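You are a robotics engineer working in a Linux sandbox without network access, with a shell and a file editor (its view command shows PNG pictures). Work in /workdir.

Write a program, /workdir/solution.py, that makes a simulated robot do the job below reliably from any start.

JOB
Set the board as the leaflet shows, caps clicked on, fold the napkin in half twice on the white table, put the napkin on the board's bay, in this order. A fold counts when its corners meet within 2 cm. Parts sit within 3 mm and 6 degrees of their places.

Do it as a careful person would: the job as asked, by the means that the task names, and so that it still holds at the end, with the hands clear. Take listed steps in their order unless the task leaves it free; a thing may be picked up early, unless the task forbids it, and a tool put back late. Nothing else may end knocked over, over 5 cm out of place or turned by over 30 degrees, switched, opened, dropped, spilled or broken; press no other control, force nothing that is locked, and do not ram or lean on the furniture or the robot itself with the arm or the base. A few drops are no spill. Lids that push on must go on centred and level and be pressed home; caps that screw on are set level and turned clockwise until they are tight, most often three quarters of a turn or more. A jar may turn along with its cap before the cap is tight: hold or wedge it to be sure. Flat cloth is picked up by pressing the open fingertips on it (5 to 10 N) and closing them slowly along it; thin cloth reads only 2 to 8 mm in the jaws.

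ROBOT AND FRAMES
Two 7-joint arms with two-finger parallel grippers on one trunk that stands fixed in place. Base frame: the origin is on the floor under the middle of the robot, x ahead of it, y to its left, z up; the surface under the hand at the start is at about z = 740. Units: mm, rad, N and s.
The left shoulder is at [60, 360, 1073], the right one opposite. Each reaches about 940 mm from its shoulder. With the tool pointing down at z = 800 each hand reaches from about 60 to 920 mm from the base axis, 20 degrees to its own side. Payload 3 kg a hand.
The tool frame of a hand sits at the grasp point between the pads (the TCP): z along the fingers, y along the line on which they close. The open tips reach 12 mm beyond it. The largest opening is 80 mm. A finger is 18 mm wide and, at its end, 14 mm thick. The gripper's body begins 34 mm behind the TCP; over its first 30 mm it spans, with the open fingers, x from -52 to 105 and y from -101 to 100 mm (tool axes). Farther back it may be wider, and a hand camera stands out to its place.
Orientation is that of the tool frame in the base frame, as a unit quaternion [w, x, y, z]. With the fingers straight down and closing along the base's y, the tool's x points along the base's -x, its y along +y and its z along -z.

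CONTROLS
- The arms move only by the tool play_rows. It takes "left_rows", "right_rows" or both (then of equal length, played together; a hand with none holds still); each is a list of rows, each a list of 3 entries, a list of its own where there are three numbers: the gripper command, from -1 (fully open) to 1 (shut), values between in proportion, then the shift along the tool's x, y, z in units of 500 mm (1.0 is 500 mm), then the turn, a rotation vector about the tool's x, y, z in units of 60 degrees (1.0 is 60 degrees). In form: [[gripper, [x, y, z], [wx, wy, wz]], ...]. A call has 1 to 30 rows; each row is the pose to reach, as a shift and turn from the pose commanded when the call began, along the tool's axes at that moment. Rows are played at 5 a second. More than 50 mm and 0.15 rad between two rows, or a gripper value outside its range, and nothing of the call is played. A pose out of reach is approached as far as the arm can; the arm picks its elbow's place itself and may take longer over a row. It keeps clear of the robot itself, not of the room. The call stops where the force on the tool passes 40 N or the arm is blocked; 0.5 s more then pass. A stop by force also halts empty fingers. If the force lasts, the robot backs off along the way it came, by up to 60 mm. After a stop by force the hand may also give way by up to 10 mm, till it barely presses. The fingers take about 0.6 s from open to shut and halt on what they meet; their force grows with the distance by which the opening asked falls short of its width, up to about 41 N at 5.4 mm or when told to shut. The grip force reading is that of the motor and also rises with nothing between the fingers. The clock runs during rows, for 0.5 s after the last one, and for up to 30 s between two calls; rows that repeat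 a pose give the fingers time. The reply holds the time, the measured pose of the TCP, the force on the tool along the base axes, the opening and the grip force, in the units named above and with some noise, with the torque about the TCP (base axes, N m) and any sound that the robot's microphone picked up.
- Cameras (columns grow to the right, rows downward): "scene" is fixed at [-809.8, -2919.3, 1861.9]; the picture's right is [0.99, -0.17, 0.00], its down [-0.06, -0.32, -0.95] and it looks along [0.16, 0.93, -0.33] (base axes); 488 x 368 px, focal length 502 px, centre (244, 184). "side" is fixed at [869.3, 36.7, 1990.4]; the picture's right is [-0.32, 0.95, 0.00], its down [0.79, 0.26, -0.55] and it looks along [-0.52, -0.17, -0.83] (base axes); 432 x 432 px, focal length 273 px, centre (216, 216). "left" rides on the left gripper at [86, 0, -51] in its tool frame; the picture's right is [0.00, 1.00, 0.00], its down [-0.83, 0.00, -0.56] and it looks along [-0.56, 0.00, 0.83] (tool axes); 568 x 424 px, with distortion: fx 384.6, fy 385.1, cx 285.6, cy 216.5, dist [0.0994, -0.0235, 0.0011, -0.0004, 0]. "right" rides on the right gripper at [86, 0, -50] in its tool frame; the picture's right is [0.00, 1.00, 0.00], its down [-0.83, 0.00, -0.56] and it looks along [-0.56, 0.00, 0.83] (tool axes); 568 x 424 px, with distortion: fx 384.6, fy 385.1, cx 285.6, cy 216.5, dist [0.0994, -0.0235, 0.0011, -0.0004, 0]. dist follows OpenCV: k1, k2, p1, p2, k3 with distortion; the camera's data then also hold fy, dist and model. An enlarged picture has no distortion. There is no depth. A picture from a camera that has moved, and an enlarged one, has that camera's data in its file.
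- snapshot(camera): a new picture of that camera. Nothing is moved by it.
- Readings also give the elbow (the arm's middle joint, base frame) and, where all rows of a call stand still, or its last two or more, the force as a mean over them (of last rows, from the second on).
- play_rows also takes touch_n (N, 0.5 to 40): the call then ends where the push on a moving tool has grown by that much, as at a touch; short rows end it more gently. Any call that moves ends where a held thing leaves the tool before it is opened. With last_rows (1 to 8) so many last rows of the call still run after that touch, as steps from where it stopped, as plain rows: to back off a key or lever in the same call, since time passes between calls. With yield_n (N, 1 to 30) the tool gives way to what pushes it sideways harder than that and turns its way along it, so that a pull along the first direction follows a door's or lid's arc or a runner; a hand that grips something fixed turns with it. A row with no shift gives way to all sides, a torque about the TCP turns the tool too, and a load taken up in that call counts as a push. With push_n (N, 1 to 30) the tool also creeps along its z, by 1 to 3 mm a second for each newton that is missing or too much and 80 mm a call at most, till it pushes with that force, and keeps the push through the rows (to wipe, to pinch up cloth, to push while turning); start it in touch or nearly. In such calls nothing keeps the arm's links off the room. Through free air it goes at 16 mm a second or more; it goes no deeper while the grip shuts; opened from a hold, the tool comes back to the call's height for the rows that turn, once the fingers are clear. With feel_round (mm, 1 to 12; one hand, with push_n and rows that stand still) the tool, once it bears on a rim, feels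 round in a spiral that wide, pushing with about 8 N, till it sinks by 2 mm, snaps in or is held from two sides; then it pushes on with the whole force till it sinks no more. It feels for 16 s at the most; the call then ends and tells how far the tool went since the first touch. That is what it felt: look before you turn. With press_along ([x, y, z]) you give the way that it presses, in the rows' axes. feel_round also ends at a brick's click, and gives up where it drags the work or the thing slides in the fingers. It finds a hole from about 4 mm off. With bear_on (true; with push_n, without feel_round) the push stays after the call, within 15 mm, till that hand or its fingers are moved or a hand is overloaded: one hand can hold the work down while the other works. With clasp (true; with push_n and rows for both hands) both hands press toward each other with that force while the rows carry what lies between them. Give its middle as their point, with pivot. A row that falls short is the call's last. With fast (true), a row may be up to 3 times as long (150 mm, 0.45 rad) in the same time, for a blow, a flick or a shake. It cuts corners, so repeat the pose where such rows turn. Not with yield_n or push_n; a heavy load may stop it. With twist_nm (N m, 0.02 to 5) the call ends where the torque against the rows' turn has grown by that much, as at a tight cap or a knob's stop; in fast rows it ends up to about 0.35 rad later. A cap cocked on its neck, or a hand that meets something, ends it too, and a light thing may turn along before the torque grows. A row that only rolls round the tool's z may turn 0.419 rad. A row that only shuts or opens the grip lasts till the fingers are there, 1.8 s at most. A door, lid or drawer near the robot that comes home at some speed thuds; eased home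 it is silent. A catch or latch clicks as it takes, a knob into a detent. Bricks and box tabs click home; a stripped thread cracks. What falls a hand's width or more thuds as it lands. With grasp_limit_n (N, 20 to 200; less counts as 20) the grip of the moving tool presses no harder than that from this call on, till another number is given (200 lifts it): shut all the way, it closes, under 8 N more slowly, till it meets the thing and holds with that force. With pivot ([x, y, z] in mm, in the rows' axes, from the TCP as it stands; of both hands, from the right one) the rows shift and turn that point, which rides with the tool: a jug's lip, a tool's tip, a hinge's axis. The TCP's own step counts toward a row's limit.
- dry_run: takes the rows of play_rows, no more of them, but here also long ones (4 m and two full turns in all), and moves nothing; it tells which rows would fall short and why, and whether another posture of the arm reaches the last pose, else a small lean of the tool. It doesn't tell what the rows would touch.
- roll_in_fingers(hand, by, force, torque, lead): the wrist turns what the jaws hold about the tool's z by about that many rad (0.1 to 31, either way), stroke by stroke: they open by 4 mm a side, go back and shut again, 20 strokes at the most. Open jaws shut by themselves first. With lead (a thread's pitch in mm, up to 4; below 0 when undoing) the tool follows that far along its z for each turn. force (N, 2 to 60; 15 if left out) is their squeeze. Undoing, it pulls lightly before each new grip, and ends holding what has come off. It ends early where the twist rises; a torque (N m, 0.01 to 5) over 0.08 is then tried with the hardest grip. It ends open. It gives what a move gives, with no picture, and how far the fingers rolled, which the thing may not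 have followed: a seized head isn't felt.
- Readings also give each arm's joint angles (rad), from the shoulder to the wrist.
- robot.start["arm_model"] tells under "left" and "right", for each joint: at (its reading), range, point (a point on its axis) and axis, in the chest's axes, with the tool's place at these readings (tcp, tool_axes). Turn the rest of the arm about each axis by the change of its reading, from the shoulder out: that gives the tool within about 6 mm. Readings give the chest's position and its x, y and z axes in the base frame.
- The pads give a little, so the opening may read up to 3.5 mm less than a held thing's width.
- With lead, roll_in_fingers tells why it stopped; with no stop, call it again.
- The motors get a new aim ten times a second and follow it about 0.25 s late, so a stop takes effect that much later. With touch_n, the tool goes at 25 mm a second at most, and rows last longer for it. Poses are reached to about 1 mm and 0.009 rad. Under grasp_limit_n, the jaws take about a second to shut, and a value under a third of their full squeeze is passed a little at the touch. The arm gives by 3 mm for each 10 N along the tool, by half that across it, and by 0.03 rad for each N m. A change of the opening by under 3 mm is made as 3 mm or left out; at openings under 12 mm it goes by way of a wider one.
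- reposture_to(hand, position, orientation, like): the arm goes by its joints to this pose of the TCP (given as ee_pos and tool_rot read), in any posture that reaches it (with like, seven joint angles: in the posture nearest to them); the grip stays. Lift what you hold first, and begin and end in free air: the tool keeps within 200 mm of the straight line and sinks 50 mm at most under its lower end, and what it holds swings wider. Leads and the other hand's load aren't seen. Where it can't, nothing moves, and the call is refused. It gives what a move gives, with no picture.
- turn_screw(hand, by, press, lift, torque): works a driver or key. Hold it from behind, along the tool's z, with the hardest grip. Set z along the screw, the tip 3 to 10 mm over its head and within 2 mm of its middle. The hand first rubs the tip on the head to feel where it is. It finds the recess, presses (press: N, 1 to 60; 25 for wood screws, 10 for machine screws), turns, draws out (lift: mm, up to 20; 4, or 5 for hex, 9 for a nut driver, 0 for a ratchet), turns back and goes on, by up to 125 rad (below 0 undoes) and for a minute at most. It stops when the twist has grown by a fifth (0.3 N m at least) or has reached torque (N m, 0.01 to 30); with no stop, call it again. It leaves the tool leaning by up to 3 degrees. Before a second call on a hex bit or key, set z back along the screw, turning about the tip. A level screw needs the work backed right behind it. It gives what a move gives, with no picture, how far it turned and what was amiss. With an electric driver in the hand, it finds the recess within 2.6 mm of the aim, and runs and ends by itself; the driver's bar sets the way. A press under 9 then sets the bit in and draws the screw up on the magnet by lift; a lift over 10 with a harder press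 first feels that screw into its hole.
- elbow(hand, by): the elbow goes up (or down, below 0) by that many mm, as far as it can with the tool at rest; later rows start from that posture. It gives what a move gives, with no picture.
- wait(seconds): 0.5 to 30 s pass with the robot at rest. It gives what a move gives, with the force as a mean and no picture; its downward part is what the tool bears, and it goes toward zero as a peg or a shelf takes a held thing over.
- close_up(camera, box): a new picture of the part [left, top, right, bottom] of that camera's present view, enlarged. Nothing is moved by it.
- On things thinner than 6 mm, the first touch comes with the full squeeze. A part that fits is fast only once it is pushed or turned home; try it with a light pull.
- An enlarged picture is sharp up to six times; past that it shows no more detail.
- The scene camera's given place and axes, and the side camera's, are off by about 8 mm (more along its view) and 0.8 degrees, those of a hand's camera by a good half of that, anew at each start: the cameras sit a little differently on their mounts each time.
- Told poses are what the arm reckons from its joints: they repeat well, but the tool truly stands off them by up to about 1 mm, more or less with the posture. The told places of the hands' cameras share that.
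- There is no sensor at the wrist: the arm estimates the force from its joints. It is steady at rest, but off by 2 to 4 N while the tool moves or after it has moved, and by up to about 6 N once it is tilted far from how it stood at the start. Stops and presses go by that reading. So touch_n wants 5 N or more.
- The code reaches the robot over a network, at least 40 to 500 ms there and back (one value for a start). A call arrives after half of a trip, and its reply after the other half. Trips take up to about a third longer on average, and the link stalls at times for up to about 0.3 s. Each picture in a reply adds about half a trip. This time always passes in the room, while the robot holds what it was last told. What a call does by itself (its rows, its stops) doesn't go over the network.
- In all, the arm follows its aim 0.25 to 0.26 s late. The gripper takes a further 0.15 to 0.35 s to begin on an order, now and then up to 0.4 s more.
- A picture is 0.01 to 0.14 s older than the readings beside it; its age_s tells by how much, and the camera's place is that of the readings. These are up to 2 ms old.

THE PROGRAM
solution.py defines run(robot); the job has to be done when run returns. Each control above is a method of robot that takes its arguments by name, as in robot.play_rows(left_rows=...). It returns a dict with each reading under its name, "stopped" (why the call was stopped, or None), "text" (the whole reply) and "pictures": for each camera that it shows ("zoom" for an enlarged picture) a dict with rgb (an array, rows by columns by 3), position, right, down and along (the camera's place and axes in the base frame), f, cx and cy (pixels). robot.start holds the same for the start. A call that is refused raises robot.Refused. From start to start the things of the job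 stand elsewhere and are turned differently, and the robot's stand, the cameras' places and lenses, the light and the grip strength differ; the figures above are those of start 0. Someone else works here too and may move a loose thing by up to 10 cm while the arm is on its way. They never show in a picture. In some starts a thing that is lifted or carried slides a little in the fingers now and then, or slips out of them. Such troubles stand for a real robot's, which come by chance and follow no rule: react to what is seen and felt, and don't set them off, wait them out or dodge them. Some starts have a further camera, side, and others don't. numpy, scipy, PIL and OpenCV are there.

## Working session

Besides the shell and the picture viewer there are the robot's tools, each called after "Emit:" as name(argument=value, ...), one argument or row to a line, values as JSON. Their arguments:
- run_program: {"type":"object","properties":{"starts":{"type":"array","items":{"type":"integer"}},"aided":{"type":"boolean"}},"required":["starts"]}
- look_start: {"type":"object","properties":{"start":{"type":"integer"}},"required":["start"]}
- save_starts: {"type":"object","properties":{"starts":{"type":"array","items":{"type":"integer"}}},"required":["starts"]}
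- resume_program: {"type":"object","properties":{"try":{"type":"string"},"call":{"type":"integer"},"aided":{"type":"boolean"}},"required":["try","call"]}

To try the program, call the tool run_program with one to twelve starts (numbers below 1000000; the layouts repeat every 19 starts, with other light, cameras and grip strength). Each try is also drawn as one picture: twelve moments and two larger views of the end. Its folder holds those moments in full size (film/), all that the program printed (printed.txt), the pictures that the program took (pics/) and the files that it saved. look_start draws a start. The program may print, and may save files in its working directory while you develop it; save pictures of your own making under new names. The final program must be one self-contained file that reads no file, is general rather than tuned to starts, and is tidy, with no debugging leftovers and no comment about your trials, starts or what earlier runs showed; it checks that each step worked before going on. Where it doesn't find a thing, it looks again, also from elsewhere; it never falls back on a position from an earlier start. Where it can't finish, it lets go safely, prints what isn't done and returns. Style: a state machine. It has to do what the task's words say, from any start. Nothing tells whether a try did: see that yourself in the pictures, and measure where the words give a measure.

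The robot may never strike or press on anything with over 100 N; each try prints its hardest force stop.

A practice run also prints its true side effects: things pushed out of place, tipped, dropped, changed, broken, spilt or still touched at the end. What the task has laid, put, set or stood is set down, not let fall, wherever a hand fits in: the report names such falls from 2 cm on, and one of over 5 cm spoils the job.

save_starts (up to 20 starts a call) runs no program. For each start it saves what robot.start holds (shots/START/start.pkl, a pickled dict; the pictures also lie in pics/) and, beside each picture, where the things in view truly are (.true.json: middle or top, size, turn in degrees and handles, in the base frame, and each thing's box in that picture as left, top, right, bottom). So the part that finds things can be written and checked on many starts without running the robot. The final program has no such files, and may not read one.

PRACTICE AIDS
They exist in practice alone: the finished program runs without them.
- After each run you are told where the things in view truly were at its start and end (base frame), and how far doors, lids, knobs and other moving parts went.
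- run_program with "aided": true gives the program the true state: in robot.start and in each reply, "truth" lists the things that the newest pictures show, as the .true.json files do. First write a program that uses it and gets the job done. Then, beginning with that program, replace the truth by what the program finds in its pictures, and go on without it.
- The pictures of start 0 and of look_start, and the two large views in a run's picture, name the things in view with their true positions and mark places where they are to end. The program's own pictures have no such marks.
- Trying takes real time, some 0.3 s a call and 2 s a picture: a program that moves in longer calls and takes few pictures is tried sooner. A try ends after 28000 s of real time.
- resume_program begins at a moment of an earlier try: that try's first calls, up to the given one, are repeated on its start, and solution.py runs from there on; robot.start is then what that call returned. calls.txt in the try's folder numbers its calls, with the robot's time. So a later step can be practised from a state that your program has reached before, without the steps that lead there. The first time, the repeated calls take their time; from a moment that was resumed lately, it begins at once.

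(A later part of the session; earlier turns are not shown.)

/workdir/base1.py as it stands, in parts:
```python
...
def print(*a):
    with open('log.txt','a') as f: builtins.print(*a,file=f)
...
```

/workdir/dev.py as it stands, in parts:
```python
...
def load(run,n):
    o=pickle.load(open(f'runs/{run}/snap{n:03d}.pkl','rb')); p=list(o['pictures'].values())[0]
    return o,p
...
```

```bash
cd /workdir && cat src/40_parts.py; sed -n 1,40p src/30_board.py
```

```text
# ---------------------------------------------------------------- the parts

# Colours after white balance: ranges of hue, saturation and value.
COLOURS = {
    "copper": [((3, 22), (0.54, 1), (0.04, 2))],
    "olive": [((62, 78), (0.42, 1), (0.08, 0.9))],
    "liquid": [((47, 66), (0.12, 0.36), (0.5, 1.3))],
    "green": [((80, 165), (0.2, 1), (0.08, 0.9))],
    "gold": [((34, 50), (0.5, 1), (0.12, 2)), ((36, 85), (0.15, 1), (1.1, 2.5))],
    "wood": [((17, 32), (0.3, 0.68), (0.15, 1.05))],
    "black": [((-60, 300), (0, 0.22), (0, 0.55))],
    "red": [((-25, 2), (0.25, 1), (0.06, 1.2))],
}


@dataclass
class Part:
    """A solid of revolution, measured from the middle of its foot."""
    name: str
    profile: list       # (radius, height) up its outside
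    rings: list         # (radius, height) of the circles that show as edges
    patches: list       # (colour, height, radius) of discs that show that colour from above
    grip_height: float
    host: str = ""      # the part that takes it, if not a recess of the board
    seat_z: float = RECESS_FLOOR        # height of its foot when it is home
    depth: float = 8.5                  # how far it sinks into its seat
    click_force: float = 0.0
    clear: bool = False
    least_match: float = 0.28           # below this, what a close picture shows is not the part
    slants: tuple = (0.0,)              # by how much its axis rises when it lies

    @property
    def height(self):
        return self.profile[-1][1]

    @property
    def radius(self):
        return max(r for r, _ in self.profile)

    @property
    def grip_width(self):
        return 2 * self.radius_at(self.grip_height)

    @property
    def steady(self):
        """The lean from which it surely comes back to stand."""
        return 0.55 * np.degrees(np.arctan2(self.profile[0][0], 0.55 * self.height))

    def radius_at(self, height):
        radii, heights = np.transpose(self.profile)
        return np.interp(height, heights, radii, left=0, right=0)

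    def resting(self, axis):
        """The place with that axis in which it touches the level 0, with its middle over the origin."""
        radii, heights = np.transpose(self.profile)
        rise = (radii * norm(axis[:2]) - (heights - self.height / 2) * axis[2]).max()
        return Place(rise * UP - self.height / 2 * axis, axis)

    def resting_places(self, headings):
        lying = [turn("z", a) @ turn("y", -slant)[:, 0] for a in headings for slant in self.slants]
        return [self.resting(axis) for axis in [UP, -UP] + lying]


@dataclass
class Place:
    """Where a part's foot is, and which way its top points."""
    foot: np.ndarray
    axis: np.ndarray

    def point(self, height):
        return self.foot + height * self.axis

    @property
    def upright(self):
        return self.axis[2] > 0.99


# In the leaflet's order.
PARTS = {part.name: part for part in [
    Part("cup", [(26, 0), (28, 42)], [(25.3, 0.5), (27.9, 42), (26.4, 42)], [("copper", 42, 24)], 30,
         slants=(2.7,)),
    Part("carafe", [(20.3, 0), (20.3, 47), (8.5, 67), (8.5, 88)], [(20.4, 2), (18.5, 45.5), (8.4, 88), (6.5, 88)],
         [("liquid", 44.5, 16)], 78, host="cup", seat_z=RECESS_FLOOR + 4, depth=38, clear=True),
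    Part("stopper", [(5, 0), (6, 2), (6, 12), (11, 12.1), (11, 22), (9, 24)],
         [(5.3, 0.4), (11, 12.1), (11, 22), (9, 24)], [("wood", 23, 9)], 20,
         host="carafe", seat_z=RECESS_FLOOR + 81, depth=12, click_force=26, least_match=0.2,
         slants=(0.0, 26.3)),
    Part("glass", [(27, 0), (27, 2), (3.5, 8), (3.5, 55), (19, 65), (29, 87), (29, 112)],
         [(28.7, 112.2), (27.5, 112.2), (26.8, 1)], [], 98, clear=True),
    Part("dish", [(21.6, 0), (21.6, 6), (24, 27)], [(23.9, 27), (20.6, 0.6)], [("olive", 20, 13)], 25),
    Part("atomiser", [(10.3, 0), (10.3, 58), (7.5, 58.1), (7.5, 67), (5, 67.1), (5, 77)],
         [(10.3, 0), (10.3, 14.4), (10.3, 46.4), (10.3, 57.4), (7.5, 58.1), (7.5, 65.9), (5, 75.9)],
         [("gold", 70, 4), ("green", 54, 10)], 49),
    Part("cap", [(10.4, 0), (10.4, 23), (9.4, 24)], [(8.2, 0), (10.4, 0.8), (10.4, 23.5), (9.4, 24.5)],
         [("gold", 22, 9)], 19, host="atomiser", seat_z=RECESS_FLOOR + 58, depth=19, click_force=15),
]}


def colour_mask(view, white, colour):
    hsv = cv2.cvtColor(np.float32(cv2.GaussianBlur(view.rgb, (0, 0), 0.8) / white), cv2.COLOR_RGB2HSV)
    hsv[..., 0] = (hsv[..., 0] + 60) % 360 - 60
    masks = [cv2.inRange(hsv, *map(tuple, np.float64(ranges).T)) for ranges in COLOURS[colour]]
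    return np.float32(np.any(masks, 0))


def table_colour(views, board):
    """The colour in which a camera shows the white table round the board."""
    colours = []
    for view in views:
        points, tangents, outline = board_edges(board, view.eye)
        pixels = view.project(to_base(board, (points + 14 * np.cross(tangents, UP))[outline]))
        colours.append(sample(view.rgb, pixels)[view.shows(pixels)])
    colours = np.concatenate(colours)
    return np.median(colours[colours[:, 1] >= np.median(colours[:, 1])], 0)


def contour(part, foot, axis, eye):
    """Points and tangents of the part's edges and outline as seen from eye, relative to its foot."""
    rise = (eye - foot) @ axis
    flat = eye - foot - rise * axis
    front = unit(flat + vec(1e-6, 2e-6, 0))
    side = np.cross(axis, front)
    points, tangents = [], []
    for radius, height in part.rings:
        angles = np.linspace(0, 2 * np.pi, int(20 + 1.5 * radius), endpoint=False)[:, None]
        outward = np.cos(angles) * front + np.sin(angles) * side
        points.append(radius * outward + height * axis)
        tangents.append(np.cross(axis, outward))
    for (r0, h0), (r1, h1) in zip(part.profile, part.profile[1:]):
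        cosine = (r0 + (r1 - r0) / (h1 - h0) * (rise - h0)) / max(norm(flat), 1e-6)
        count = int((h1 - h0) * norm(flat) / norm(eye - foot) / (3 if part.clear else 2))
        if abs(cosine) < 0.9 and count:
            for sign in (-1, 1):
                outward = cosine * front + sign * np.sqrt(1 - cosine ** 2) * side
                start, end = r0 * outward + h0 * axis, r1 * outward + h1 * axis
                points.append(start + (np.arange(count)[:, None] + 0.5) / count * (end - start))
                tangents.append(np.tile(unit(end - start), (count, 1)))
    points, tangents = np.concatenate(points), np.concatenate(tangents)
    if part.clear:
        return points, tangents
    rays = points[:, None] + unit(eye - foot - points)[:, None] * np.geomspace(1, 80, 24)[:, None]
    heights = rays @ axis
    hidden = (norm(rays - heights[..., None] * axis) < part.radius_at(heights) - 0.3).any(1)
    return points[~hidden], tangents[~hidden]


def match(view, part, foot, axis, shifts, blur, most=400, all_round=False):
    """How well the part's contour matches the picture for each shift of it; blur is in mm.

    With all_round, the direction that matches worst counts for half, so that a straight edge scores little.
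    """
    points, tangents = (a[::1 + len(a) // most] for a in contour(part, foot, axis, view.eye))
    pixels_per_mm = view.scale(foot + axis * part.height / 2)
    strength, seen = view.edge_strength(foot + shifts[:, None] + points, tangents, blur * pixels_per_mm)
    scores = strength.sum(1) / np.maximum(seen.sum(1), 0.6 * len(points))
    if not all_round:
        return scores
    sectors = abs(view.normals(foot + points, tangents)[1] @ circle(UP, 1)[:9, :2].T) > 0.86
    sectors = sectors[:, sectors.sum(0) > 2]
    return (scores + (strength @ sectors / sectors.sum(0)).min(1)) / 2


def fit_place(view, part, foot, axis=UP, reach=6.0, finest=0.1):
    """Slide the part's contour over the table to where it matches best. Returns the foot and the match."""
    while True:
        step = reach / 6
        shifts = grid(span(reach, step), span(reach, step), [0])
        scores = match(view, part, foot, axis, shifts, max(0.6 * step, 0.2))
        foot = foot + shifts[scores.argmax()]
        if step <= finest:
            return foot, float(scores.max())
        reach = 1.8 * step


def fit_pose(views, part, foot, axis, shifts, turns, pivot, doubt=0.02):
    """Move the part's contour to where it matches the pictures best.

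    It may be shifted by about each of the vectors in shifts, and turned round pivot by about each of the
    rotation vectors in turns (degrees); doubt is the loss in match that going so far costs.
    Returns the foot, the axis and the match.
    """
    moves = np.array([[*shift, 0, 0, 0] for shift in shifts] + [[0, 0, 0, *np.radians(t)] for t in turns])
    noise = np.random.default_rng(0).standard_normal((14, 300, len(moves)))
    noise[:, 0] = 0
    mean, spread = np.zeros(len(moves)), np.eye(len(moves))

    def moved(amounts, points):
        change = np.atleast_2d(amounts @ moves)
        turned = Rotation.from_rotvec(change[:, 3:]).as_matrix()
        return pivot + change[:, None, :3] + (points - pivot) @ turned.transpose(0, 2, 1), turned

    for draws in noise:
        trials = mean + draws @ spread.T
        (there,), (turned,) = moved(mean, foot[None])
        scores = 0.0
        for view in views:
            points, tangents = contour(part, there[0], turned @ axis, view.eye)
            placed, turnings = moved(trials, foot + points @ turned)
            pixels = view.project(placed)
            blur = min(6.0, 0.3 * np.median(norm(pixels - pixels[0])))
            strength, seen = view.edge_strength(placed, tangents @ turned @ turnings.transpose(0, 2, 1), blur)
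            scores = scores + strength.sum(1) / max(seen[0].sum(), 0.3 * len(points)) / len(views)
        best = trials[np.argsort(doubt * (trials ** 2).sum(1) - scores)[:30]]
        spread = np.linalg.cholesky(0.7 * np.cov(best.T) + 0.3 * spread @ spread.T)
        mean = best.mean(0)
    (there,), (turned,) = moved(mean, foot[None])
    return there[0], turned @ axis, float(scores[0])


def disc(radius, step):
    offsets = grid(span(np.ceil(radius / step) * step, step), span(np.ceil(radius / step) * step, step))
    inside = np.float32(norm(offsets) <= radius)
    side = int(np.sqrt(len(inside)))
    return inside.reshape(side, side) / inside.sum()


def likeness(view, white, part, xs, ys, z):
    """For each place on a grid: how much a part standing there at height z agrees with the picture's colours."""
    step = xs[1] - xs[0]
    if not part.patches:
        radius, height = np.mean(part.rings[:2], 0)
        shade = np.log(view.rgb[..., 1] + 10)
        width = 2 * int(max(2, 1.5 * view.focal[0] / (view.eye[2] - z - height))) + 1
        lines = cv2.morphologyEx(shade, cv2.MORPH_BLACKHAT, np.ones((width, width)))
        lines, valid = view.flat(cv2.dilate(np.tanh(5 * lines), np.ones((3, 3))), xs, ys, z + height)
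        angles = np.linspace(0, 2 * np.pi, 200)
        half = int(radius / step) + 2
        ring = np.zeros((2 * half + 1, 2 * half + 1), np.float32)
        ring[tuple(np.int32(np.round(half + radius / step * vec(np.cos(angles), np.sin(angles)))))] = 1
        lines = lines * valid
        return cv2.filter2D(lines, -1, ring / ring.sum()) - cv2.filter2D(lines, -1, disc(radius + 10, step))
    score = 1.0
    for colour, height, radius in part.patches:
        mask, valid = view.flat(colour_mask(view, white, colour), xs, ys, z + height)
        mask = mask * valid
        share = cv2.filter2D(mask, -1, disc(radius, step))
        around = cv2.filter2D(mask, -1, disc(2 * part.radius + 20, step))
        score = score * np.maximum(share - around, 0)
    return score ** (1 / len(part.patches))


def sightings(view, white, part, xs, ys, z=TABLE):
    """Likely places of a standing part in one picture, as (score, foot)."""
    scores = cv2.GaussianBlur(np.float32(likeness(view, white, part, xs, ys, z)), (0, 0), 0.7)
    peaks = np.argwhere((scores == cv2.dilate(scores, np.ones((13, 13)))) & (scores > 0.12))
    found = []
    for i, j in sorted(peaks, key=lambda p: -scores[tuple(p)])[:5]:
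        foot, fit = fit_place(view, part, vec(xs[i], ys[j], z), reach=9.0, finest=0.5)
        found.append((float(scores[i, j]) * fit, foot))
    return found


def tint(views, white, part, middles):
    """How much of the part's own colours the pictures show at these points (0 to 1)."""
    if not part.patches:
        return np.ones(len(middles))
    shares = []
    for view in views:
        mask = np.max([colour_mask(view, white, colour) for colour, _, _ in part.patches], 0)
        if part.patches[0][0] == "wood":
            yellow = np.maximum(view.rgb @ np.float32(vec(0, 1, -1) / white), 0)
            mask = mask * (cv2.blur(yellow, (5, 5)) > 1.4 * cv2.blur(yellow, (121, 121)))
        size = 1 + int(0.7 * max(part.radius, part.height / 2) * view.scale(middles.mean(0)))
        shares.append(sample(cv2.blur(mask, (2 * size, 2 * size)), view.project(middles)))
    return np.minimum(5 * np.min(shares, 0), 1)


def settled(part, place, board):
    """The place as it must be if the part rests freely on the table or the board; None if it does not."""
    middle = place.point(part.height / 2)
    rest = max(part.resting_places([heading(place.axis)]), key=lambda rest: rest.axis @ place.axis)
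    rest = Place(rest.foot + vec(*middle[:2], ground(board, middle)), rest.axis)
    alike = rest.axis @ place.axis > (0.99 if part.height > 25 else 0.97)
    return rest if alike and norm(rest.point(part.height / 2) - middle) < 4 else None


def right_way_round(view, cap, place):
    """Evidence that the cap points as believed: its shut end looks plain, its mouth does not."""
    mouth_shows = (view.eye - place.foot) @ place.axis < 0
    end = place.point(0 if mouth_shows else cap.height)
    offsets = np.concatenate([circle(place.axis, radius) for radius in (2, 4, 6, 8, 8.7)])
    shade = sample(np.log(view.rgb[..., :2].sum(2) + 20), view.project(end + offsets))
    low, high = np.percentile(shade - offsets @ np.linalg.lstsq(offsets, shade, rcond=1e-6)[0], (10, 85))
    return min(high - low - 0.38, 0.3) * (1 if mouth_shows else -1)


def scan(views, white, part, board, near, reach):
    """Likely places of a part that may stand or lie anywhere near a point, as (match, place), best first."""
    step = max(2.5, part.radius / 5)
    spots = vec(*near[:2], 0) + grid(span(reach, step), span(reach, step), [0])
    spots[:, 2] = ground(board, spots)
    tints = tint(views, white, part, spots + min(part.radius, part.height / 2) * UP)
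    tints[norm(spots - on_board(board, *RECESSES["atomiser"][:2])) < 12] = 0    # that hole looks like a small part
    spots, tints = spots[tints > 0.3], tints[tints > 0.3]
    rough = []
    for tile in np.unique(spots[:, :2] // 70, axis=0):
        inside = (spots[:, :2] // 70 == tile).all(1)
        middle = spots[inside].mean(0)
        for rest in part.resting_places(range(0, 360, 15)):
            scores = tints[inside] * np.mean([match(view, part, middle + rest.foot, rest.axis, spots[inside] - middle,
                                                    0.55 * step, 48, True) for view in views], 0)
            rough.append((scores.max(), Place(spots[inside][scores.argmax()] + rest.foot, rest.axis)))
    rough.sort(key=lambda guess: -guess[0])
    tried, found = [], []
    for _, place in rough:
        middle = place.point(part.height / 2)
        if len(tried) < 14 and not any(norm(middle - m) < part.radius and place.axis @ a > 0.8 for m, a in tried):
            tried.append((middle, place.axis))
            turns = np.linalg.svd(place.axis[None])[2][1:] * 8
            foot, axis, _ = fit_pose(views, part, place.foot, place.axis, np.eye(3) * 3, turns, middle, 0.004)
            score = np.mean([match(view, part, foot, axis, np.zeros((1, 3)), 0.3, all_round=True) for view in views])
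            rest = settled(part, Place(foot, axis), board)
            found.append((score, rest) if rest else (0.8 * score, Place(foot, axis)))
    return sorted(found, key=lambda guess: -guess[0])


# ---------------------------------------------------------------- the board

BOARD_HALF = vec(167.5, 105.0)
BOARD_TOP = TABLE + 21.5
BAY = (-160.0, 30.4, 97.4)
BAY_MIDDLE = vec(-65.0, 0.0)
BAY_FLOOR = TABLE + 13
BAY_SPOTS = [(-35.0, 10.0), (-105.0, 10.0), (-65.0, -55.0), (-65.0, 65.0)]
RECESS_FLOOR = TABLE + 13
RECESSES = {"cup": (125.0, -62.0, 27.0), "glass": (125.0, 65.0, 28.0),
            "dish": (66.0, 5.0, 22.6), "atomiser": (57.7, -74.0, 11.3)}


def on_board(board, x, y, z=BOARD_TOP):
    """A point given in the axes of the board, whose pose is (x, y, heading)."""
    return vec(board[0], board[1], z) + turn("z", board[2]) @ vec(x, y, 0)


def in_board_axes(board, points):
    return (points[..., :2] - board[:2]) @ turn("z", board[2])[:2, :2]


def ground(board, points):
    """The height of the table or the board under the points."""
    x, y = np.moveaxis(in_board_axes(board, points), -1, 0)
    sunk = (x > BAY[0]) & (x < BAY[1]) & (abs(y) < BAY[2])
    on_it = (abs(x) < BOARD_HALF[0]) & (abs(y) < BOARD_HALF[1])
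    return np.where(sunk, BAY_FLOOR, np.where(on_it, BOARD_TOP, TABLE))


def board_edges(board, eye):
    """Points and tangents of the board's edges in its own axes, and which are on its outline."""
    a, b = BOARD_HALF
    eye = turn("z", -board[2]) @ (eye - vec(board[0], board[1], 0))
    outer = [(a, -b), (a, b), (-a, b), (-a, -b)]
    inner = [(BAY[1], -BAY[2]), (BAY[1], BAY[2]), (BAY[0], BAY[2]), (BAY[0], -BAY[2])]
    side_shows = [eye[0] > a, eye[1] > b, eye[0] < -a, eye[1] < -b]
    points, tangents = [], []
    steps = np.linspace(0.03, 0.97, 40)[:, None]
    for corners in (outer, inner):
```

```bash
cd /workdir && cat st.sh; grep -n "FAIL" runs/041_start760/log.txt | cut -c1-200 | head -20; echo; grep -n "FAIL" runs/041_start768/log.txt | cut -c1-200 | head -5; echo;  grep -n "FAIL" runs/041_start775/log.txt | cut -c1-200 | head -5
```

```text
#!/bin/bash
# st.sh RUNPREFIX [regex]
for d in runs/$1*; do echo "== $d"; grep -E "${2:-NOTE|FAIL|>}" $d/log.txt | cut -c1-${3:-200}; done
289:FAIL inspect Failed('the glass did not stay where it was put') (array([ 3.6, -3.8,  0. ]), 0.15817536054647377)
407:FAIL examine Failed('the glass is not where it was seen') (np.float64(0.13790402107072086), array([623.7, 114. , 769. ]), array([-0., -1.,  0.]), np.float64(0.1378160517103433), array([559.8, 175.
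441:FAIL examine Failed('the glass is not where it was seen') (np.float64(0.14135956613709239), array([607.6,  16.2, 769. ]), array([0.5, 0.9, 0. ]), np.float64(0.1400805916829821), array([551. ,  61.
486:FAIL examine Failed('the glass is not where it was seen') (np.float64(0.13631231612377784), array([ 861.2, -397.1,  769. ]), array([-0.2,  1. ,  0. ]), np.float64(0.12078154452121857), array([ 808

323:FAIL choose Failed('the right hand cannot reach its goal') 
338:FAIL choose Failed('the right hand cannot reach its goal') 
353:FAIL choose Failed('the right hand cannot reach its goal') 
368:FAIL choose Failed('the right hand cannot reach its goal') 
383:FAIL choose Failed('the right hand cannot reach its goal') 
```

```bash
cd /workdir && sed -n 255,295p runs/041_start760/log.txt | cut -c1-260; echo ------; sed -n 285,340p runs/041_start768/log.txt | cut -c1-260; echo -----; tail -40 runs/041_start775/log.txt | cut -c1-260
```

```text
NOTE inspect stopper [-0.6, 0.09, 0.0] 0.43
STATE choose stopper t=322 real=569
  t=327.5 [14]  r [419.4, -579.9, 1040.3] F=[2.4, -0.6, -1.6] T=[0.02, 0.31, 0.06] w=80.0 gf=0.1
NOTE glass left [676.2 221.9 838.  -12.6   0. ] [640.5 -92.6 851.  -37.9   0. ] True 0
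  t=331.2 [15]  l [676.2, 221.7, 922.7] F=[-0.3, -0.3, -0.2] T=[-0.13, 0.06, -0.1] w=80.0 gf=0.0
  t=332.2 [2]  l [676.1, 221.9, 922.9] F=[-0.3, -0.2, -0.2] T=[-0.14, 0.05, -0.09] w=80.0 gf=0.0
  SHOT 45 left choose [675.0, 222.0, 796.0] tilt 0
  t=333.9 [4]  l [676.1, 221.9, 922.9] F=[-0.2, -0.5, -0.4] T=[-0.08, 0.01, -0.07] w=80.0 gf=0.1
STATE grasp glass t=334 real=589
  t=335.1 [3]  l [676.3, 222.2, 880.1] F=[0.6, -0.1, 0.3] T=[0.0, 0.17, -0.07] w=74.1 gf=0.1
  SHOT 46 left grasp [675.0, 222.0, 796.0] tilt 0
  t=337.7 [9] {'touch_n': 8} l [676.7, 220.5, 837.9] F=[-0.4, -0.2, -0.3] T=[0.21, 0.12, 0.06] w=74.1 gf=0.1
  t=339.5 [2] {'grasp_limit_n': 28} l [676.2, 220.2, 837.8] F=[-0.9, -0.4, -0.7] T=[0.22, 0.11, 0.03] w=54.9 gf=25.1
NOTE grasp glass [-0.11, 0.04, 0.0] 0.5
STATE carry glass t=340 real=597
  t=340.8 [3]  l [675.8, 220.5, 859.4] F=[-1.0, -0.7, -3.1] T=[-0.01, -0.12, -0.27] w=54.9 gf=25.8
  t=345.6 [21]  l [641.1, -92.6, 883.1] F=[-0.4, 2.0, -2.2] T=[-0.26, 0.02, -0.11] w=54.6 gf=24.5
STATE align glass t=346 real=610
  t=346.6 [2]  l [641.1, -92.6, 882.9] F=[-0.3, 2.0, -2.3] T=[-0.26, 0.02, -0.09] w=54.6 gf=24.2
  SHOT 47 left align [640.0, -91.0, 841.0] tilt 0
NOTE align glass [-0.33, -1.69, -0.27] 0.55 firm [-0.16, 0.16, -0.25] 0.32 slid [-5.75, -0.48, -4.53] 4.11 0.42
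STATE set_down glass t=347 real=614
  t=348.5 [2] {'touch_n': 7} l [639.8, -94.0, 879.1] F=[-0.2, 0.7, -1.6] T=[-0.04, 0.23, 0.01] w=54.6 gf=24.4
  t=349.6 [2] {'touch_n': 7} l [640.2, -94.0, 873.2] F=[-0.2, 0.0, -1.4] T=[-0.1, 0.15, 0.07] w=54.6 gf=24.1
  t=350.6 [2] {'touch_n': 7} l [640.0, -94.2, 866.6] F=[0.0, 0.4, -0.6] T=[-0.05, 0.03, 0.09] w=54.6 gf=24.6
  t=352.5 [8] {'touch_n': 5.5} l [639.9, -94.5, 859.1] F=[-0.4, 0.0, 0.6] T=[0.06, 0.14, -0.12] w=54.6 gf=24.7 STOP stopped in row 6 (left hand): the force on the tool changed by as much as was asked; the commanded pose now lies on the row's line, as far along
NOTE set_down glass [0.07, -0.67, 3.61]
STATE release glass t=352 real=624
  t=353.7 [2]  l [640.1, -93.6, 859.2] F=[0.0, 0.0, -0.9] T=[0.12, 0.01, -0.07] w=66.7 gf=0.1
  t=355.3 [5]  l [640.0, -93.3, 901.0] F=[-0.2, -0.1, -2.1] T=[-0.11, 0.09, -0.35] w=66.7 gf=0.0
STATE inspect glass t=355 real=629
  t=356.6 [1]  l [640.0, -93.6, 936.1] F=[-0.7, -0.1, -0.6] T=[-0.01, 0.04, -0.08] w=79.7 gf=0.1
  t=357.6 [2]  l [639.9, -93.6, 935.9] F=[-0.7, 0.0, -0.6] T=[-0.03, 0.03, -0.08] w=79.7 gf=0.1
  SHOT 48 left inspect [586.0, -42.0, 774.0] tilt 96
FAIL inspect Failed('the glass did not stay where it was put') (array([ 3.6, -3.8,  0. ]), 0.15817536054647377)
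STATE recover glass t=358 real=634
STATE choose glass t=358 real=634
STATE search glass t=358 real=634
  t=362.5 [20]  l [422.4, 580.8, 1039.6] F=[-0.4, 0.3, -0.3] T=[0.03, -0.03, 0.01] w=79.7 gf=0.0
  t=366.4 [16]  r [668.3, -99.6, 987.8] F=[1.1, -3.5, -1.6] T=[0.24, 0.31, -0.09] w=80.0 gf=0.1
  t=367.4 [2]  r [668.2, -99.7, 988.1] F=[0.8, -2.4, -1.6] T=[0.13, 0.28, -0.09] w=80.0 gf=0.1
------
NOTE grasp dish [1.81, 2.6, 0.0] 0.5
STATE carry dish t=351 real=663
  t=356.6 [24]  r [892.4, -327.5, 956.0] F=[-0.9, -1.2, 0.0] T=[0.21, 0.0, 0.06] w=46.6 gf=26.3
  t=362.0 [24]  r [594.2, -191.9, 814.6] F=[-1.9, -0.5, 0.9] T=[0.23, -0.03, 0.0] w=46.6 gf=27.3
  t=364.6 [10]  r [580.1, -150.3, 800.1] F=[-1.7, -1.2, 1.5] T=[0.2, -0.13, 0.08] w=46.6 gf=27.3
STATE align dish t=365 real=690
  t=365.6 [2]  r [580.0, -150.3, 800.1] F=[-1.7, -1.2, 1.5] T=[0.19, -0.13, 0.05] w=46.6 gf=26.7
  SHOT 44 right align [576.0, -151.0, 789.0] tilt 0
NOTE align dish [4.03, 7.84, -3.34] 0.17 firm [-0.04, 0.61, 0.03] 0.22 slid [1.09, 0.56, -1.76] 0.03 0.54
STATE set_down dish t=366 real=693
  t=367.0 [2] {'touch_n': 7} r [578.4, -151.4, 795.1] F=[-1.2, -1.8, -1.6] T=[0.51, -0.09, 0.1] w=46.6 gf=27.1
  t=368.1 [2] {'touch_n': 7} r [578.8, -150.9, 788.7] F=[-1.2, 1.6, 1.1] T=[0.05, 0.08, -0.15] w=46.6 gf=26.8
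  t=369.1 [2] {'touch_n': 7} r [579.2, -151.8, 782.2] F=[-0.4, -0.3, 1.9] T=[0.09, 0.11, 0.1] w=46.6 gf=27.4
  t=370.1 [2] {'touch_n': 7} r [579.1, -151.6, 782.3] F=[-0.5, -0.3, 1.9] T=[0.06, 0.09, 0.08] w=46.6 gf=27.0
  t=371.1 [2] {'touch_n': 7} r [578.4, -151.1, 783.4] F=[-1.0, -0.3, -0.3] T=[0.2, 0.06, -0.08] w=46.6 gf=26.4
  t=372.8 [4] {'touch_n': 5.5} r [578.3, -150.7, 777.4] F=[-1.1, -1.1, 0.2] T=[0.24, 0.09, 0.09] w=46.6 gf=26.6 STOP stopped in row 4 (right hand): the force on the tool changed by as much as was asked; the commanded pose now lies on the row's line, as far alo
NOTE set_down dish [-0.36, 0.54, -2.25]
STATE release dish t=373 real=710
  t=374.2 [2]  r [578.3, -150.7, 777.4] F=[-1.2, -1.1, -0.2] T=[0.23, 0.07, 0.08] w=58.5 gf=0.0
  t=375.8 [5]  r [578.5, -150.8, 819.3] F=[-1.2, -0.2, 0.2] T=[0.21, -0.06, 0.06] w=58.5 gf=0.0
STATE inspect dish t=376 real=713
  t=377.0 [1]  r [578.1, -150.7, 854.4] F=[-1.9, 0.0, -0.6] T=[0.05, -0.13, 0.03] w=80.1 gf=0.0
  t=378.0 [2]  r [578.1, -150.8, 854.4] F=[-1.8, -0.1, -0.6] T=[0.06, -0.12, 0.02] w=80.1 gf=0.1
  SHOT 45 right inspect [574.0, -152.0, 766.0] tilt 0
NOTE inspect dish [-5.61, -0.61, 0.0] 0.44
STATE choose dish t=378 real=717
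  dry right hand would fall short: row 1, 2, 3, 4, 5 (row 1: joint 5, 6 at its end (1 is at the shoulder); short by 3.0 mm and 0.262 rad; another posture of the arm reaches the last pose)
  dry right hand would fall short: row 1, 2, 3, 4, 5 (row 1: joint 5, 6 at its end (1 is at the shoulder); short by 4.0 mm and 0.541 rad; another posture of the arm reaches the last pose)
  dry right hand would fall short: row 1, 2, 3, 4, 5 (row 1: joint 5, 6 at its end (1 is at the shoulder); short by 3.0 mm and 0.262 rad; another posture of the arm reaches the last pose)
  dry right hand would fall short: row 1, 2, 3, 4, 5 (row 1: joint 5, 6 at its end (1 is at the shoulder); short by 3.0 mm and 0.122 rad; another posture of the arm reaches the last pose)
  dry right hand would fall short: row 1, 2, 3, 4, 5, 6 (row 1: joint 5, 6 at its end (1 is at the shoulder); short by 4.0 mm and 0.541 rad; another posture of the arm reaches the last pose)
  dry right hand would fall short: row 1, 2, 3, 4, 5 (row 1: joint 5, 6 at its end (1 is at the shoulder); short by 3.0 mm and 0.436 rad; another posture of the arm reaches the last pose)
  dry right hand would fall short: row 1, 2, 3, 4, 5 (row 1: joint 5, 6 at its end (1 is at the shoulder); short by 3.0 mm and 0.122 rad; another posture of the arm reaches the last pose)
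  dry right hand would fall short: row 1, 2, 3, 4, 5, 6 (row 1: joint 5, 6 at its end (1 is at the shoulder); short by 3.0 mm and 0.436 rad; another posture of the arm reaches the last pose)
  dry right hand would fall short: row 4, 5 (row 4: joint 5, 6 at its end (1 is at the shoulder); short by 106.0 mm and 0.14 rad; another posture of the arm reaches the last pose)
  dry right hand would fall short: row 1, 2, 3, 4, 5, 6 (row 1: joint 5, 6 at its end (1 is at the shoulder); short by 4.0 mm and 0.436 rad; another posture of the arm reaches the last pose)
  t=383.0 [17]  r [577.1, -150.8, 1004.4] F=[-3.1, 0.0, 1.5] T=[0.03, -0.07, -0.03] w=80.1 gf=0.0
     > right hand out of reach, approached as far as the arm can: row 5 (row 5: joint 5, 6 at its end (1 is at the shoulder); short by 35.0 mm and 0.0 rad)
FAIL choose Failed('the right hand cannot reach its goal') 
STATE recover dish t=383 real=733
STATE choose dish t=383 real=733
  dry right hand would fall short: row 1, 2, 3, 4, 5 (row 1: joint 5, 6 at its end (1 is at the shoulder); short by 139.0 mm and 0.471 rad; another posture of the arm reaches the last pose)
  dry right hand would fall short: row 1, 2, 3, 4, 5 (row 1: joint 5, 6 at its end (1 is at the shoulder); short by 136.0 mm and 0.995 rad; another posture of the arm reaches the last pose)
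  dry right hand would fall short: row 1, 2, 3, 4, 5 (row 1: joint 5, 6 at its end (1 is at the shoulder); short by 139.0 mm and 0.471 rad; another posture of the arm reaches the last pose)
  dry right hand would fall short: row 1, 2, 3, 4, 5 (row 1: joint 5, 6 at its end (1 is at the shoulder); short by 120.0 mm and 0.314 rad; another posture of the arm reaches the last pose)
  dry right hand would fall short: row 1, 2, 3, 4, 5, 6 (row 1: joint 5, 6 at its end (1 is at the shoulder); short by 136.0 mm and 0.995 rad; another posture of the arm reaches the last pose)
  dry right hand would fall short: row 1, 2, 3, 4, 5 (row 1: joint 5, 6 at its end (1 is at the shoulder); short by 124.0 mm and 0.89 rad; another posture of the arm reaches the last pose)
  dry right hand would fall short: row 1, 2, 3, 4, 5 (row 1: joint 5, 6 at its end (1 is at the shoulder); short by 120.0 mm and 0.314 rad; another posture of the arm reaches the last pose)
  dry right hand would fall short: row 1, 2, 3, 4, 5, 6 (row 1: joint 5, 6 at its end (1 is at the shoulder); short by 124.0 mm and 0.89 rad; another posture of the arm reaches the last pose)
  dry right hand would fall short: row 4, 5 (row 4: joint 5, 6 at its end (1 is at the shoulder); short by 115.0 mm and 0.157 rad; another posture of the arm reaches the last pose)
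  dry right hand would fall short: row 1, 2, 3, 4, 5, 6 (row 1: joint 5, 6 at its end (1 is at the shoulder); short by 142.0 mm and 0.646 rad; another posture of the arm reaches the last pose)
  t=386.9 [13]  r [577.1, -150.8, 1009.7] F=[-2.6, -1.1, 1.3] T=[0.32, -0.13, -0.1] w=80.1 gf=0.0
     > right hand out of reach, approached as far as the arm can: row 1 (row 1: joint 5, 6 at its end (1 is at the shoulder); short by 31.0 mm and 0.0 rad)
FAIL choose Failed('the right hand cannot reach its goal') 
STATE recover dish t=387 real=745
STATE choose dish t=387 real=745
-----
  SHOT 48 left grasp [805.0, 214.0, 796.0] tilt 0
  t=367.3 [9] {'touch_n': 8} l [805.0, 213.3, 838.5] F=[-0.3, -0.2, -0.5] T=[-0.02, 0.04, -0.24] w=73.6 gf=0.1
  t=369.2 [2] {'grasp_limit_n': 28} l [805.1, 213.4, 838.2] F=[-0.5, 0.0, -0.7] T=[-0.07, 0.0, -0.24] w=56.9 gf=31.5
NOTE grasp glass [0.46, -0.24, 0.0] 0.41
STATE carry glass t=369 real=640
  t=370.5 [3]  l [804.8, 213.0, 859.9] F=[-0.9, -1.0, 0.1] T=[0.03, 0.16, -0.29] w=56.9 gf=30.7
  t=375.3 [21]  l [739.4, -95.6, 882.4] F=[-0.8, -2.7, 0.1] T=[0.16, 0.17, -0.07] w=56.9 gf=31.0
STATE align glass t=375 real=651
  t=376.4 [2]  l [739.5, -95.5, 882.6] F=[-0.8, -2.9, 0.2] T=[0.18, 0.17, -0.07] w=56.9 gf=31.4
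  SHOT 49 left align [740.0, -96.0, 841.0] tilt 0
NOTE align glass [-0.21, 0.84, -0.05] 0.54 firm [0.33, 0.06, 0.17] 0.39 slid [0.57, 0.08, 0.21] -0.68 0.4
STATE set_down glass t=376 real=655
  t=378.5 [2] {'touch_n': 7} l [739.3, -95.2, 873.6] F=[-1.0, -2.2, -1.9] T=[0.18, 0.12, -0.05] w=56.9 gf=31.5
  t=379.5 [2] {'touch_n': 7} l [739.8, -95.3, 868.6] F=[-0.1, -1.5, -2.8] T=[0.12, 0.06, -0.09] w=56.9 gf=30.9
  t=380.6 [2] {'touch_n': 7} l [740.0, -95.4, 863.3] F=[-0.7, -1.1, -2.2] T=[0.08, 0.09, -0.16] w=56.9 gf=30.8
  t=383.2 [8] {'touch_n': 5.5} l [740.2, -95.6, 850.8] F=[-0.3, -1.9, -0.6] T=[0.15, 0.22, -0.06] w=56.9 gf=31.8 STOP stopped in row 8 (left hand): the force on the tool changed by as much as was asked; the commanded pose now lies on the row's line, as far alo
NOTE set_down glass [0.86, -0.43, -0.23]
STATE release glass t=383 real=668
  t=384.6 [2]  l [740.2, -95.6, 850.8] F=[-0.2, -1.9, -0.9] T=[0.15, 0.2, -0.04] w=68.8 gf=0.0
  t=386.2 [5]  l [740.1, -95.3, 893.2] F=[0.2, -1.1, -1.3] T=[0.17, 0.13, -0.04] w=68.8 gf=0.0
STATE inspect glass t=386 real=673
  t=387.5 [1]  l [739.0, -95.2, 927.9] F=[0.1, 0.3, 1.1] T=[-0.04, 0.26, -0.32] w=80.0 gf=0.0
  t=388.5 [2]  l [739.0, -95.2, 927.7] F=[0.3, 0.3, 0.9] T=[-0.06, 0.28, -0.33] w=80.0 gf=0.0
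  SHOT 50 left inspect [740.0, -95.0, 809.0] tilt 0
NOTE inspect glass [0.3, 0.09, 0.0] 0.58
STATE choose glass t=388 real=676
STATE recover dish t=388 real=678
STATE choose dish t=388 real=678
STATE recover dish t=388 real=680
STATE choose dish t=388 real=680
STATE recover dish t=388 real=683
STATE choose dish t=388 real=683
STATE recover dish t=388 real=685
STATE choose dish t=388 real=685
STATE recover dish t=388 real=687
STATE choose dish t=388 real=687
STATE recover dish t=388 real=689
STATE finish dish t=388 real=689
  t=405.2 [21]  l [417.5, 579.4, 1036.3] F=[0.9, 0.9, 1.2] T=[-0.12, 0.24, -0.12] w=80.0 gf=0.0
STATE report dish t=405 real=705
```

```bash
cd /workdir && grep -E "NOTE" runs/041_start775/log.txt | cut -c1-330 | head -3; grep -E "NOTE \w+ (left|right)" runs/041_start775/log.txt | cut -c1-200; cat ps.py; python - <<'P'
import pickle,numpy as np
np.set_printoptions(suppress=True,precision=2,linewidth=200)
for n in range(40,46):
    o=pickle.load(open('runs/041_start768/snap%03d.pkl'%n,'rb'))
    print(n,o['cam'],o['job']['state'],o['job']['poses']['right'],o['state']['right_joint angles'])
s=pickle.load(open('shots/0/start.pkl','rb'))
for j in s['arm_model']['right']['joints'] if isinstance(s['arm_model']['right'],dict) and 'joints' in s['arm_model']['right'] else [s['arm_model']['right']]: print(j)
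P
```

```text
NOTE [ 614.3 -160.7    0.2] {'right': array([ 0., -4., -2., -5.,  7., -4.,  4.]), 'left': array([ 3.,  1.,  9.,  6.,  6., -1.,  1.])}
NOTE {'cup': [681, 280], 'carafe': [788, -330], 'stopper': [756, 5], 'glass': [805, 214], 'dish': [631, -315], 'cap': [707, 86]} [([1006.0, -145.0], [100.0, 216.0], 4), ([639.0, 425.0], [53.0, 184.0], 90), ([761.0, 106.0], [51.0, 20.0], 90)]
NOTE search atomiser 0.26 [631.77, -307.72, 781.12] [-0.11, 0.29, -0.95]
NOTE cup left [680.8 279.7 770.   -7.4   0. ] [ 579.3 -150.8  783.   -39.5    0. ] False 22
NOTE cup right [ 578.6 -150.1  783.    22.     0. ] [ 739.4 -222.3  783.    -3.5    0. ] True 1
NOTE carafe right [ 788.2 -329.7  818.     2.4    0. ] [ 739.3 -222.6  835.    11.4    0. ] True 0
NOTE stopper right [755.9   5.6 760.   27.7   7. ] [ 739.3 -222.4  854.    11.4    7. ] True 10
NOTE glass left [804.9 213.7 838.  -11.1  14. ] [739.6 -95.9 851.  -33.9  14. ] True 5
# offline planner simulation on the true layouts
import pickle,sys,time,numpy as np
from core import *
np.set_printoptions(suppress=True, precision=0, linewidth=220)
L=pickle.load(open('layouts.pkl','rb'))
class R: start={}
def make(n):
    l=L[n]; j=Job(R()); j.board=B=vec(*l['board']['centre'][:2],0)
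    a=l['leaflet']['yaw']+90; foot=vec(*(vec(*l['leaflet']['centre'])-96*level(a))[:2],a)
    j.fixed=[leaflet_obstacle(foot,6),leaflet_obstacle(vec(*on_board(B,295,-520)[:2],0),5),Obstacle(on_board(B,0,-800),TABLE+108,(600,490),0)]
    j.fixed+=[Obstacle(vec(*l['holder']['centre'][:2]),TABLE+12,(19,52),0),Obstacle(on_board(B,25,590),TABLE+35,(184,54),0)]
    for k in PARTS: j.places[k]=Place(vec(*l[k]['centre'][:2],TABLE),UP)
    j.make_room=lambda h:None; j.arms.can_follow=lambda *a:True; j.doubtful=set(); j.surveyed=True
    return j
def play(j,out):
    for _ in range(20):
        if len(j.home)==7: return True
        s=j.choose()
        if s.__name__!='approach': out.append(f'{j.part.name}:{s.__name__.upper()}'); return False
        p=j.plan; out.append(f"{j.part.name}{'' if p.final else '*'}:{p.hand[0]}{p.cost:.0f}/{p.pick[4]:.0f}")
        j.places[j.part.name]=j.seat_of(j.part) if p.final else p.goal
        if p.final: j.home.append(j.part.name)
if __name__=='__main__':
    for n in map(int,sys.argv[1:] or range(19)):
        out=[]; t=time.time(); ok=play(make(n),out); print(n,ok,' '.join(out),'%.0fs'%(time.time()-t))
40 left align [ 420.1  -579.1  1042.8    -0.     -0.11   -0.23] [0.051, -0.414, -0.571, 2.512, -0.267, 1.0, -0.335]
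41 left inspect [ 420.   -579.1  1042.8    -0.     -0.11   -0.23] [0.049, -0.414, -0.571, 2.512, -0.267, 1.0, -0.335]
42 right choose [ 891.8  -330.4   849.7    56.98   26.98    0.24] [0.063, 1.147, -0.18, 0.911, 0.707, 0.941, -1.372]
43 right grasp [ 890.   -329.8   807.2    57.11   26.92    0.1 ] [0.059, 1.225, -0.169, 0.873, 0.723, 0.899, -1.395]
44 right align [ 580.   -150.3   800.1    22.03   26.87    0.07] [0.466, 0.585, 0.075, 2.021, 2.178, -0.122, -2.07]
45 right inspect [ 578.1  -150.8   854.4    22.03   26.87    0.07] [0.106, 0.511, 0.476, 2.047, 2.07, -0.304, -2.065]
{'at': [0.04782, 0.04468, -0.00244, 2.21831, 0.00087, 0.87912, 0.04712], 'range': [[-2.86234, 2.86234], [-1.72788, 1.72788], [-2.86234, 2.86234], [0.10472, 3.03687], [-2.86234, 2.86234], [-0.57596, 3.12414], [-3.64774, 2.07694]], 'point': [[60.0, -360.0, 0.0], [60.0, -360.0, 0.0], [74.1, -359.3, 315.7], [156.4, -355.6, 312.0], [504.3, -339.8, 130.4], [504.3, -339.8, 130.4], [592.2, -335.8, 23.4]], 'axis': [[0.0, 0.0, 1.0], [-0.0478, 0.9989, 0.0], [0.0446, 0.0021, 0.999], [-0.0454, 0.999, -0.0001], [0.769, 0.0349, -0.6383], [-0.0449, 0.999, 0.0005], [-0.0006, 0.0005, -1.0]], 'slides': [False, False, False, False, False, False, False], 'tcp': [592.1, -335.7, -76.6], 'tool_axes': [[-1.0, 0.0023, 0.0006], [0.0023, 1.0, 0.0005], [-0.0006, 0.0005, -1.0]]}
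```

```bash
cd /workdir && grep -h "NOTE set_down" runs/04[01]_*/log.txt | awk '{print $3, $6}' | tr -d ']' | sort -k1,1 -k2,2g | awk '{a[$1]=a[$1]" "$2} END{for(k in a) print k, a[k]}'; grep -E "NOTE|FAIL" runs/041_start763/log.txt | cut -c1-210 | sed -n '20,75p'
```

```text
dish  -2.25 -0.2 -0.07 0.01 0.02 0.04 0.06 0.1 0.2 0.24 0.31 0.41 0.41 0.44 0.49 0.52 6.29 6.41 6.5 7.0 7.44
cap  -3.46 -1.62 -0.26 0.44 0.49 0.58 0.62 0.75 0.79 0.79 0.89 1.1 1.19 1.23 1.25 1.3 1.42
stopper  -0.6 -0.44 -0.22 -0.09 -0.05 0.02 0.11 0.19 0.42 0.51 0.72 0.79 0.88 1.14 1.2 1.23 1.34 1.4 1.42 1.43 1.44 1.49 1.51 1.59 1.67 1.74 1.78 2.34 3.02
glass  -0.94 -0.54 -0.48 -0.41 -0.23 -0.22 -0.21 -0.18 -0.16 -0.11 -0.02 -0.01 -0.01 0.01 0.02 0.04 0.05 0.06 0.06 0.07 0.1 0.1 0.17 0.25 0.3 0.32 0.32 0.35 0.35 0.38 1.25 1.34 1.41 3.61 7.32 7.72 8.49 8.57 8.71 8.74 8.87 9.29 9.8
cup  -2.51 -1.56 -0.54 -0.44 -0.44 -0.36 -0.33 -0.31 -0.13 -0.11 -0.08 -0.07 -0.05 0.04 0.05 0.09 0.1 0.13 0.17 0.22 0.23 0.23 0.3 0.34 0.37 0.4 0.41 0.47 0.48 0.51 0.56 1.37 20.86
carafe  -0.89 -0.42 -0.31 -0.26 -0.25 -0.24 -0.23 -0.2 -0.11 -0.11 -0.08 -0.06 -0.03 0.01 0.13 0.15 0.23 0.26 0.38 0.63 0.84 0.86 1.2 1.25 1.29 1.43 1.84
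atomiser  -0.44 -0.39 -0.28 -0.26 -0.17 -0.13 -0.03 -0.0 0.03 0.06 0.06 0.09 0.14 0.18 0.48 14.32 14.35 14.43 15.02 22.66
FAIL carry Dropped('it slipped out of the fingers') 
NOTE search carafe 0.36 [845.9, -212.91, 784.0] [0.0, 0.0, 1.0]
NOTE examine carafe 0.42 [845.89, -212.71, 784.0] [0.0, 0.0, 1.0] 0.14 [852.13, -186.76, 760.3] [0.22, 0.98, 0.0] 0.14 [864.91, -209.18, 760.3] [1.0, 0.1, 0.0]
NOTE carafe right [ 845.9 -212.7  818.    10.6   14. ] [ 788.8 -122.1  835.    18.1   14. ] True 4
NOTE grasp carafe [-0.15, -0.15, 0.0] 0.4
NOTE align carafe [0.85, 1.34, -0.32] 0.6 [0.41, -0.15, 0.0] 0.39 firm [0.13, -0.79, 0.14] 0.35 slid [0.36, -0.74, 0.74] -0.55 0.38
NOTE set_down carafe [0.51, -0.09, -0.26]
NOTE inspect carafe [-0.18, 0.91, 0.0] 0.43
NOTE examine stopper 0.29 [715.52, 207.44, 752.0] [0.0, 0.0, 1.0] 0.16 [716.98, 212.07, 752.0] [-0.0, -0.0, -1.0] 0.15 [719.02, 214.01, 751.0] [-1.0, 0.07, 0.0]
NOTE stopper left [715.5 207.4 760.  -13.1   0. ] [559.8 -47.5 773.  -34.2   0. ] False 22
NOTE grasp stopper [0.35, 0.54, 0.0] 0.3
NOTE align stopper [0.06, 0.37, 0.43] 0.89 firm [0.04, -0.15, 0.11] 0.31 slid [-0.29, -0.17, 0.25] 0.9 0.32
NOTE set_down stopper [0.65, -0.32, -0.6]
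NOTE inspect stopper [0.0, 0.58, 0.0] 0.32
NOTE stopper right [559.8 -46.9 773.   32.1   0. ] [ 789.1 -120.9  854.    18.2    0. ] True 8
NOTE grasp stopper [0.15, -0.15, 0.0] 0.32
NOTE align stopper [-0.34, -0.78, 0.17] 0.62 [0.32, -0.02, 0.0] 0.42 firm [0.13, -0.53, 0.26] 0.32 slid [-0.16, -0.48, 1.31] -0.53 0.46
NOTE set_down stopper [0.58, 0.39, 3.02]
NOTE inspect stopper [1.51, 0.88, 0.0] 0.45
NOTE inspect stopper [-1.21, -0.39, 0.0] 0.45
NOTE glass left [855.8 406.6 838.    3.3  14. ] [789.7   5.4 851.  -25.9  14. ] True 4
NOTE grasp glass [-0.19, -0.05, 0.0] 0.38
NOTE align glass [0.29, -0.7, 0.22] 0.63 firm [-0.06, -0.21, -0.06] 0.35 slid [0.78, -0.32, 0.7] -0.77 0.38
NOTE set_down glass [0.87, -0.08, 8.74]
NOTE align glass [0.01, 0.14, 0.03] 0.61 firm [0.01, -0.33, -0.01] 0.33 slid [1.08, -0.25, 0.21] -0.78 0.39
NOTE set_down glass [0.07, -0.4, 0.35]
NOTE inspect glass [-0.91, -0.21, 0.0] 0.55
NOTE dish right [ 631.  -212.5  765.    44.5    0. ] [730.7 -54.6 778.    4.5   0. ] True 14
NOTE grasp dish [-0.2, -0.16, 0.0] 0.53
NOTE align dish [-1.31, -0.48, 0.09] 0.7 firm [0.0, -0.35, -0.07] 0.4 slid [1.57, -0.16, 0.82] 0.29 0.45
NOTE set_down dish [0.08, 0.3, 0.24]
NOTE inspect dish [-0.12, 1.0, 0.0] 0.45
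NOTE atomiser right [ 540.4 -227.   789.    15.5    0. ] [ 721.2 -134.   802.    48.9    0. ] True 2
NOTE grasp atomiser [-0.31, -0.65, 0.0] 0.43
NOTE align atomiser [0.84, 0.63, 0.03] 0.67 firm [-0.03, -0.52, 0.02] 0.41 slid [0.05, -0.21, -0.56] -1.6 0.42
NOTE set_down atomiser [0.87, -0.09, 15.02]
NOTE align atomiser [0.0, -0.27, -0.05] 0.69 firm [-0.12, -0.08, -0.06] 0.4 slid [-0.3, 0.0, -0.71] -1.21 0.44
NOTE set_down atomiser [0.14, -0.38, 14.43]
NOTE align atomiser [-0.17, 0.13, 0.01] 0.66 firm [-0.02, 0.1, 0.01] 0.46 slid [-2.05, 0.33, -10.43] -0.07 0.41
NOTE set_down atomiser [-0.88, -0.67, 14.35]
NOTE align atomiser [0.3, -0.08, 0.01] 0.66 firm [0.01, -0.14, 0.01] 0.45 slid [-1.61, 0.12, -10.61] -0.19 0.41
NOTE set_down atomiser [1.31, 0.71, 22.66]
NOTE align atomiser [-0.1, 0.11, -0.01] 0.7 firm [-0.04, -0.06, -0.03] 0.46 slid [-2.41, 0.15, -10.37] 0.23 0.42
NOTE set_down atomiser [-0.05, 0.35, 14.32]
NOTE align atomiser [-0.25, 0.05, -0.01] 0.66 firm [-0.02, 0.32, 0.02] 0.44 slid [-2.63, 0.64, -10.11] 0.39 0.42
FAIL set_down Failed('the atomiser does not go into its place') [ 1.4 -0.5 14.5]
NOTE align atomiser [-0.04, 0.09, -0.15] 0.4 firm [-0.07, -0.62, -0.1] 0.35 slid [-2.56, -0.35, -10.89] 0.6 0.35
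FAIL set_down IndexError('list index out of range') 
NOTE search atomiser 0.6 [540.57, -228.09, 778.5] [0.0, 0.0, 1.0]
NOTE examine atomiser 0.49 [539.87, -228.9, 778.5] [0.0, 0.0, 1.0] 0.24 [546.26, -236.55, 774.86] [0.23, -0.28, -0.93] 0.13 [554.96, -247.32, 749.67] [0.59, -0.77, -0.23]
NOTE atomiser right [ 539.9 -228.9  789.    15.3    0. ] [ 721.8 -133.4  802.    48.9    0. ] True 3
NOTE grasp atomiser [-0.04, -0.09, 0.0] 0.43
NOTE align atomiser [0.13, 0.06, 0.03] 0.71 firm [-0.13, 0.0, -0.22] 0.42 slid [-0.54, 0.12, 0.26] -0.59 0.44
NOTE set_down atomiser [-0.19, -0.48, 0.48]
NOTE inspect atomiser [-0.6, -0.18, 0.0] 0.4
NOTE examine cap 0.47 [643.23, -52.94, 765.0] [0.0, 0.0, 1.0] 0.39 [643.09, -52.63, 765.0] [-0.0, -0.0, -1.0] 0.2 [643.33, -51.74, 763.4] [0.26, 0.96, 0.0]
```

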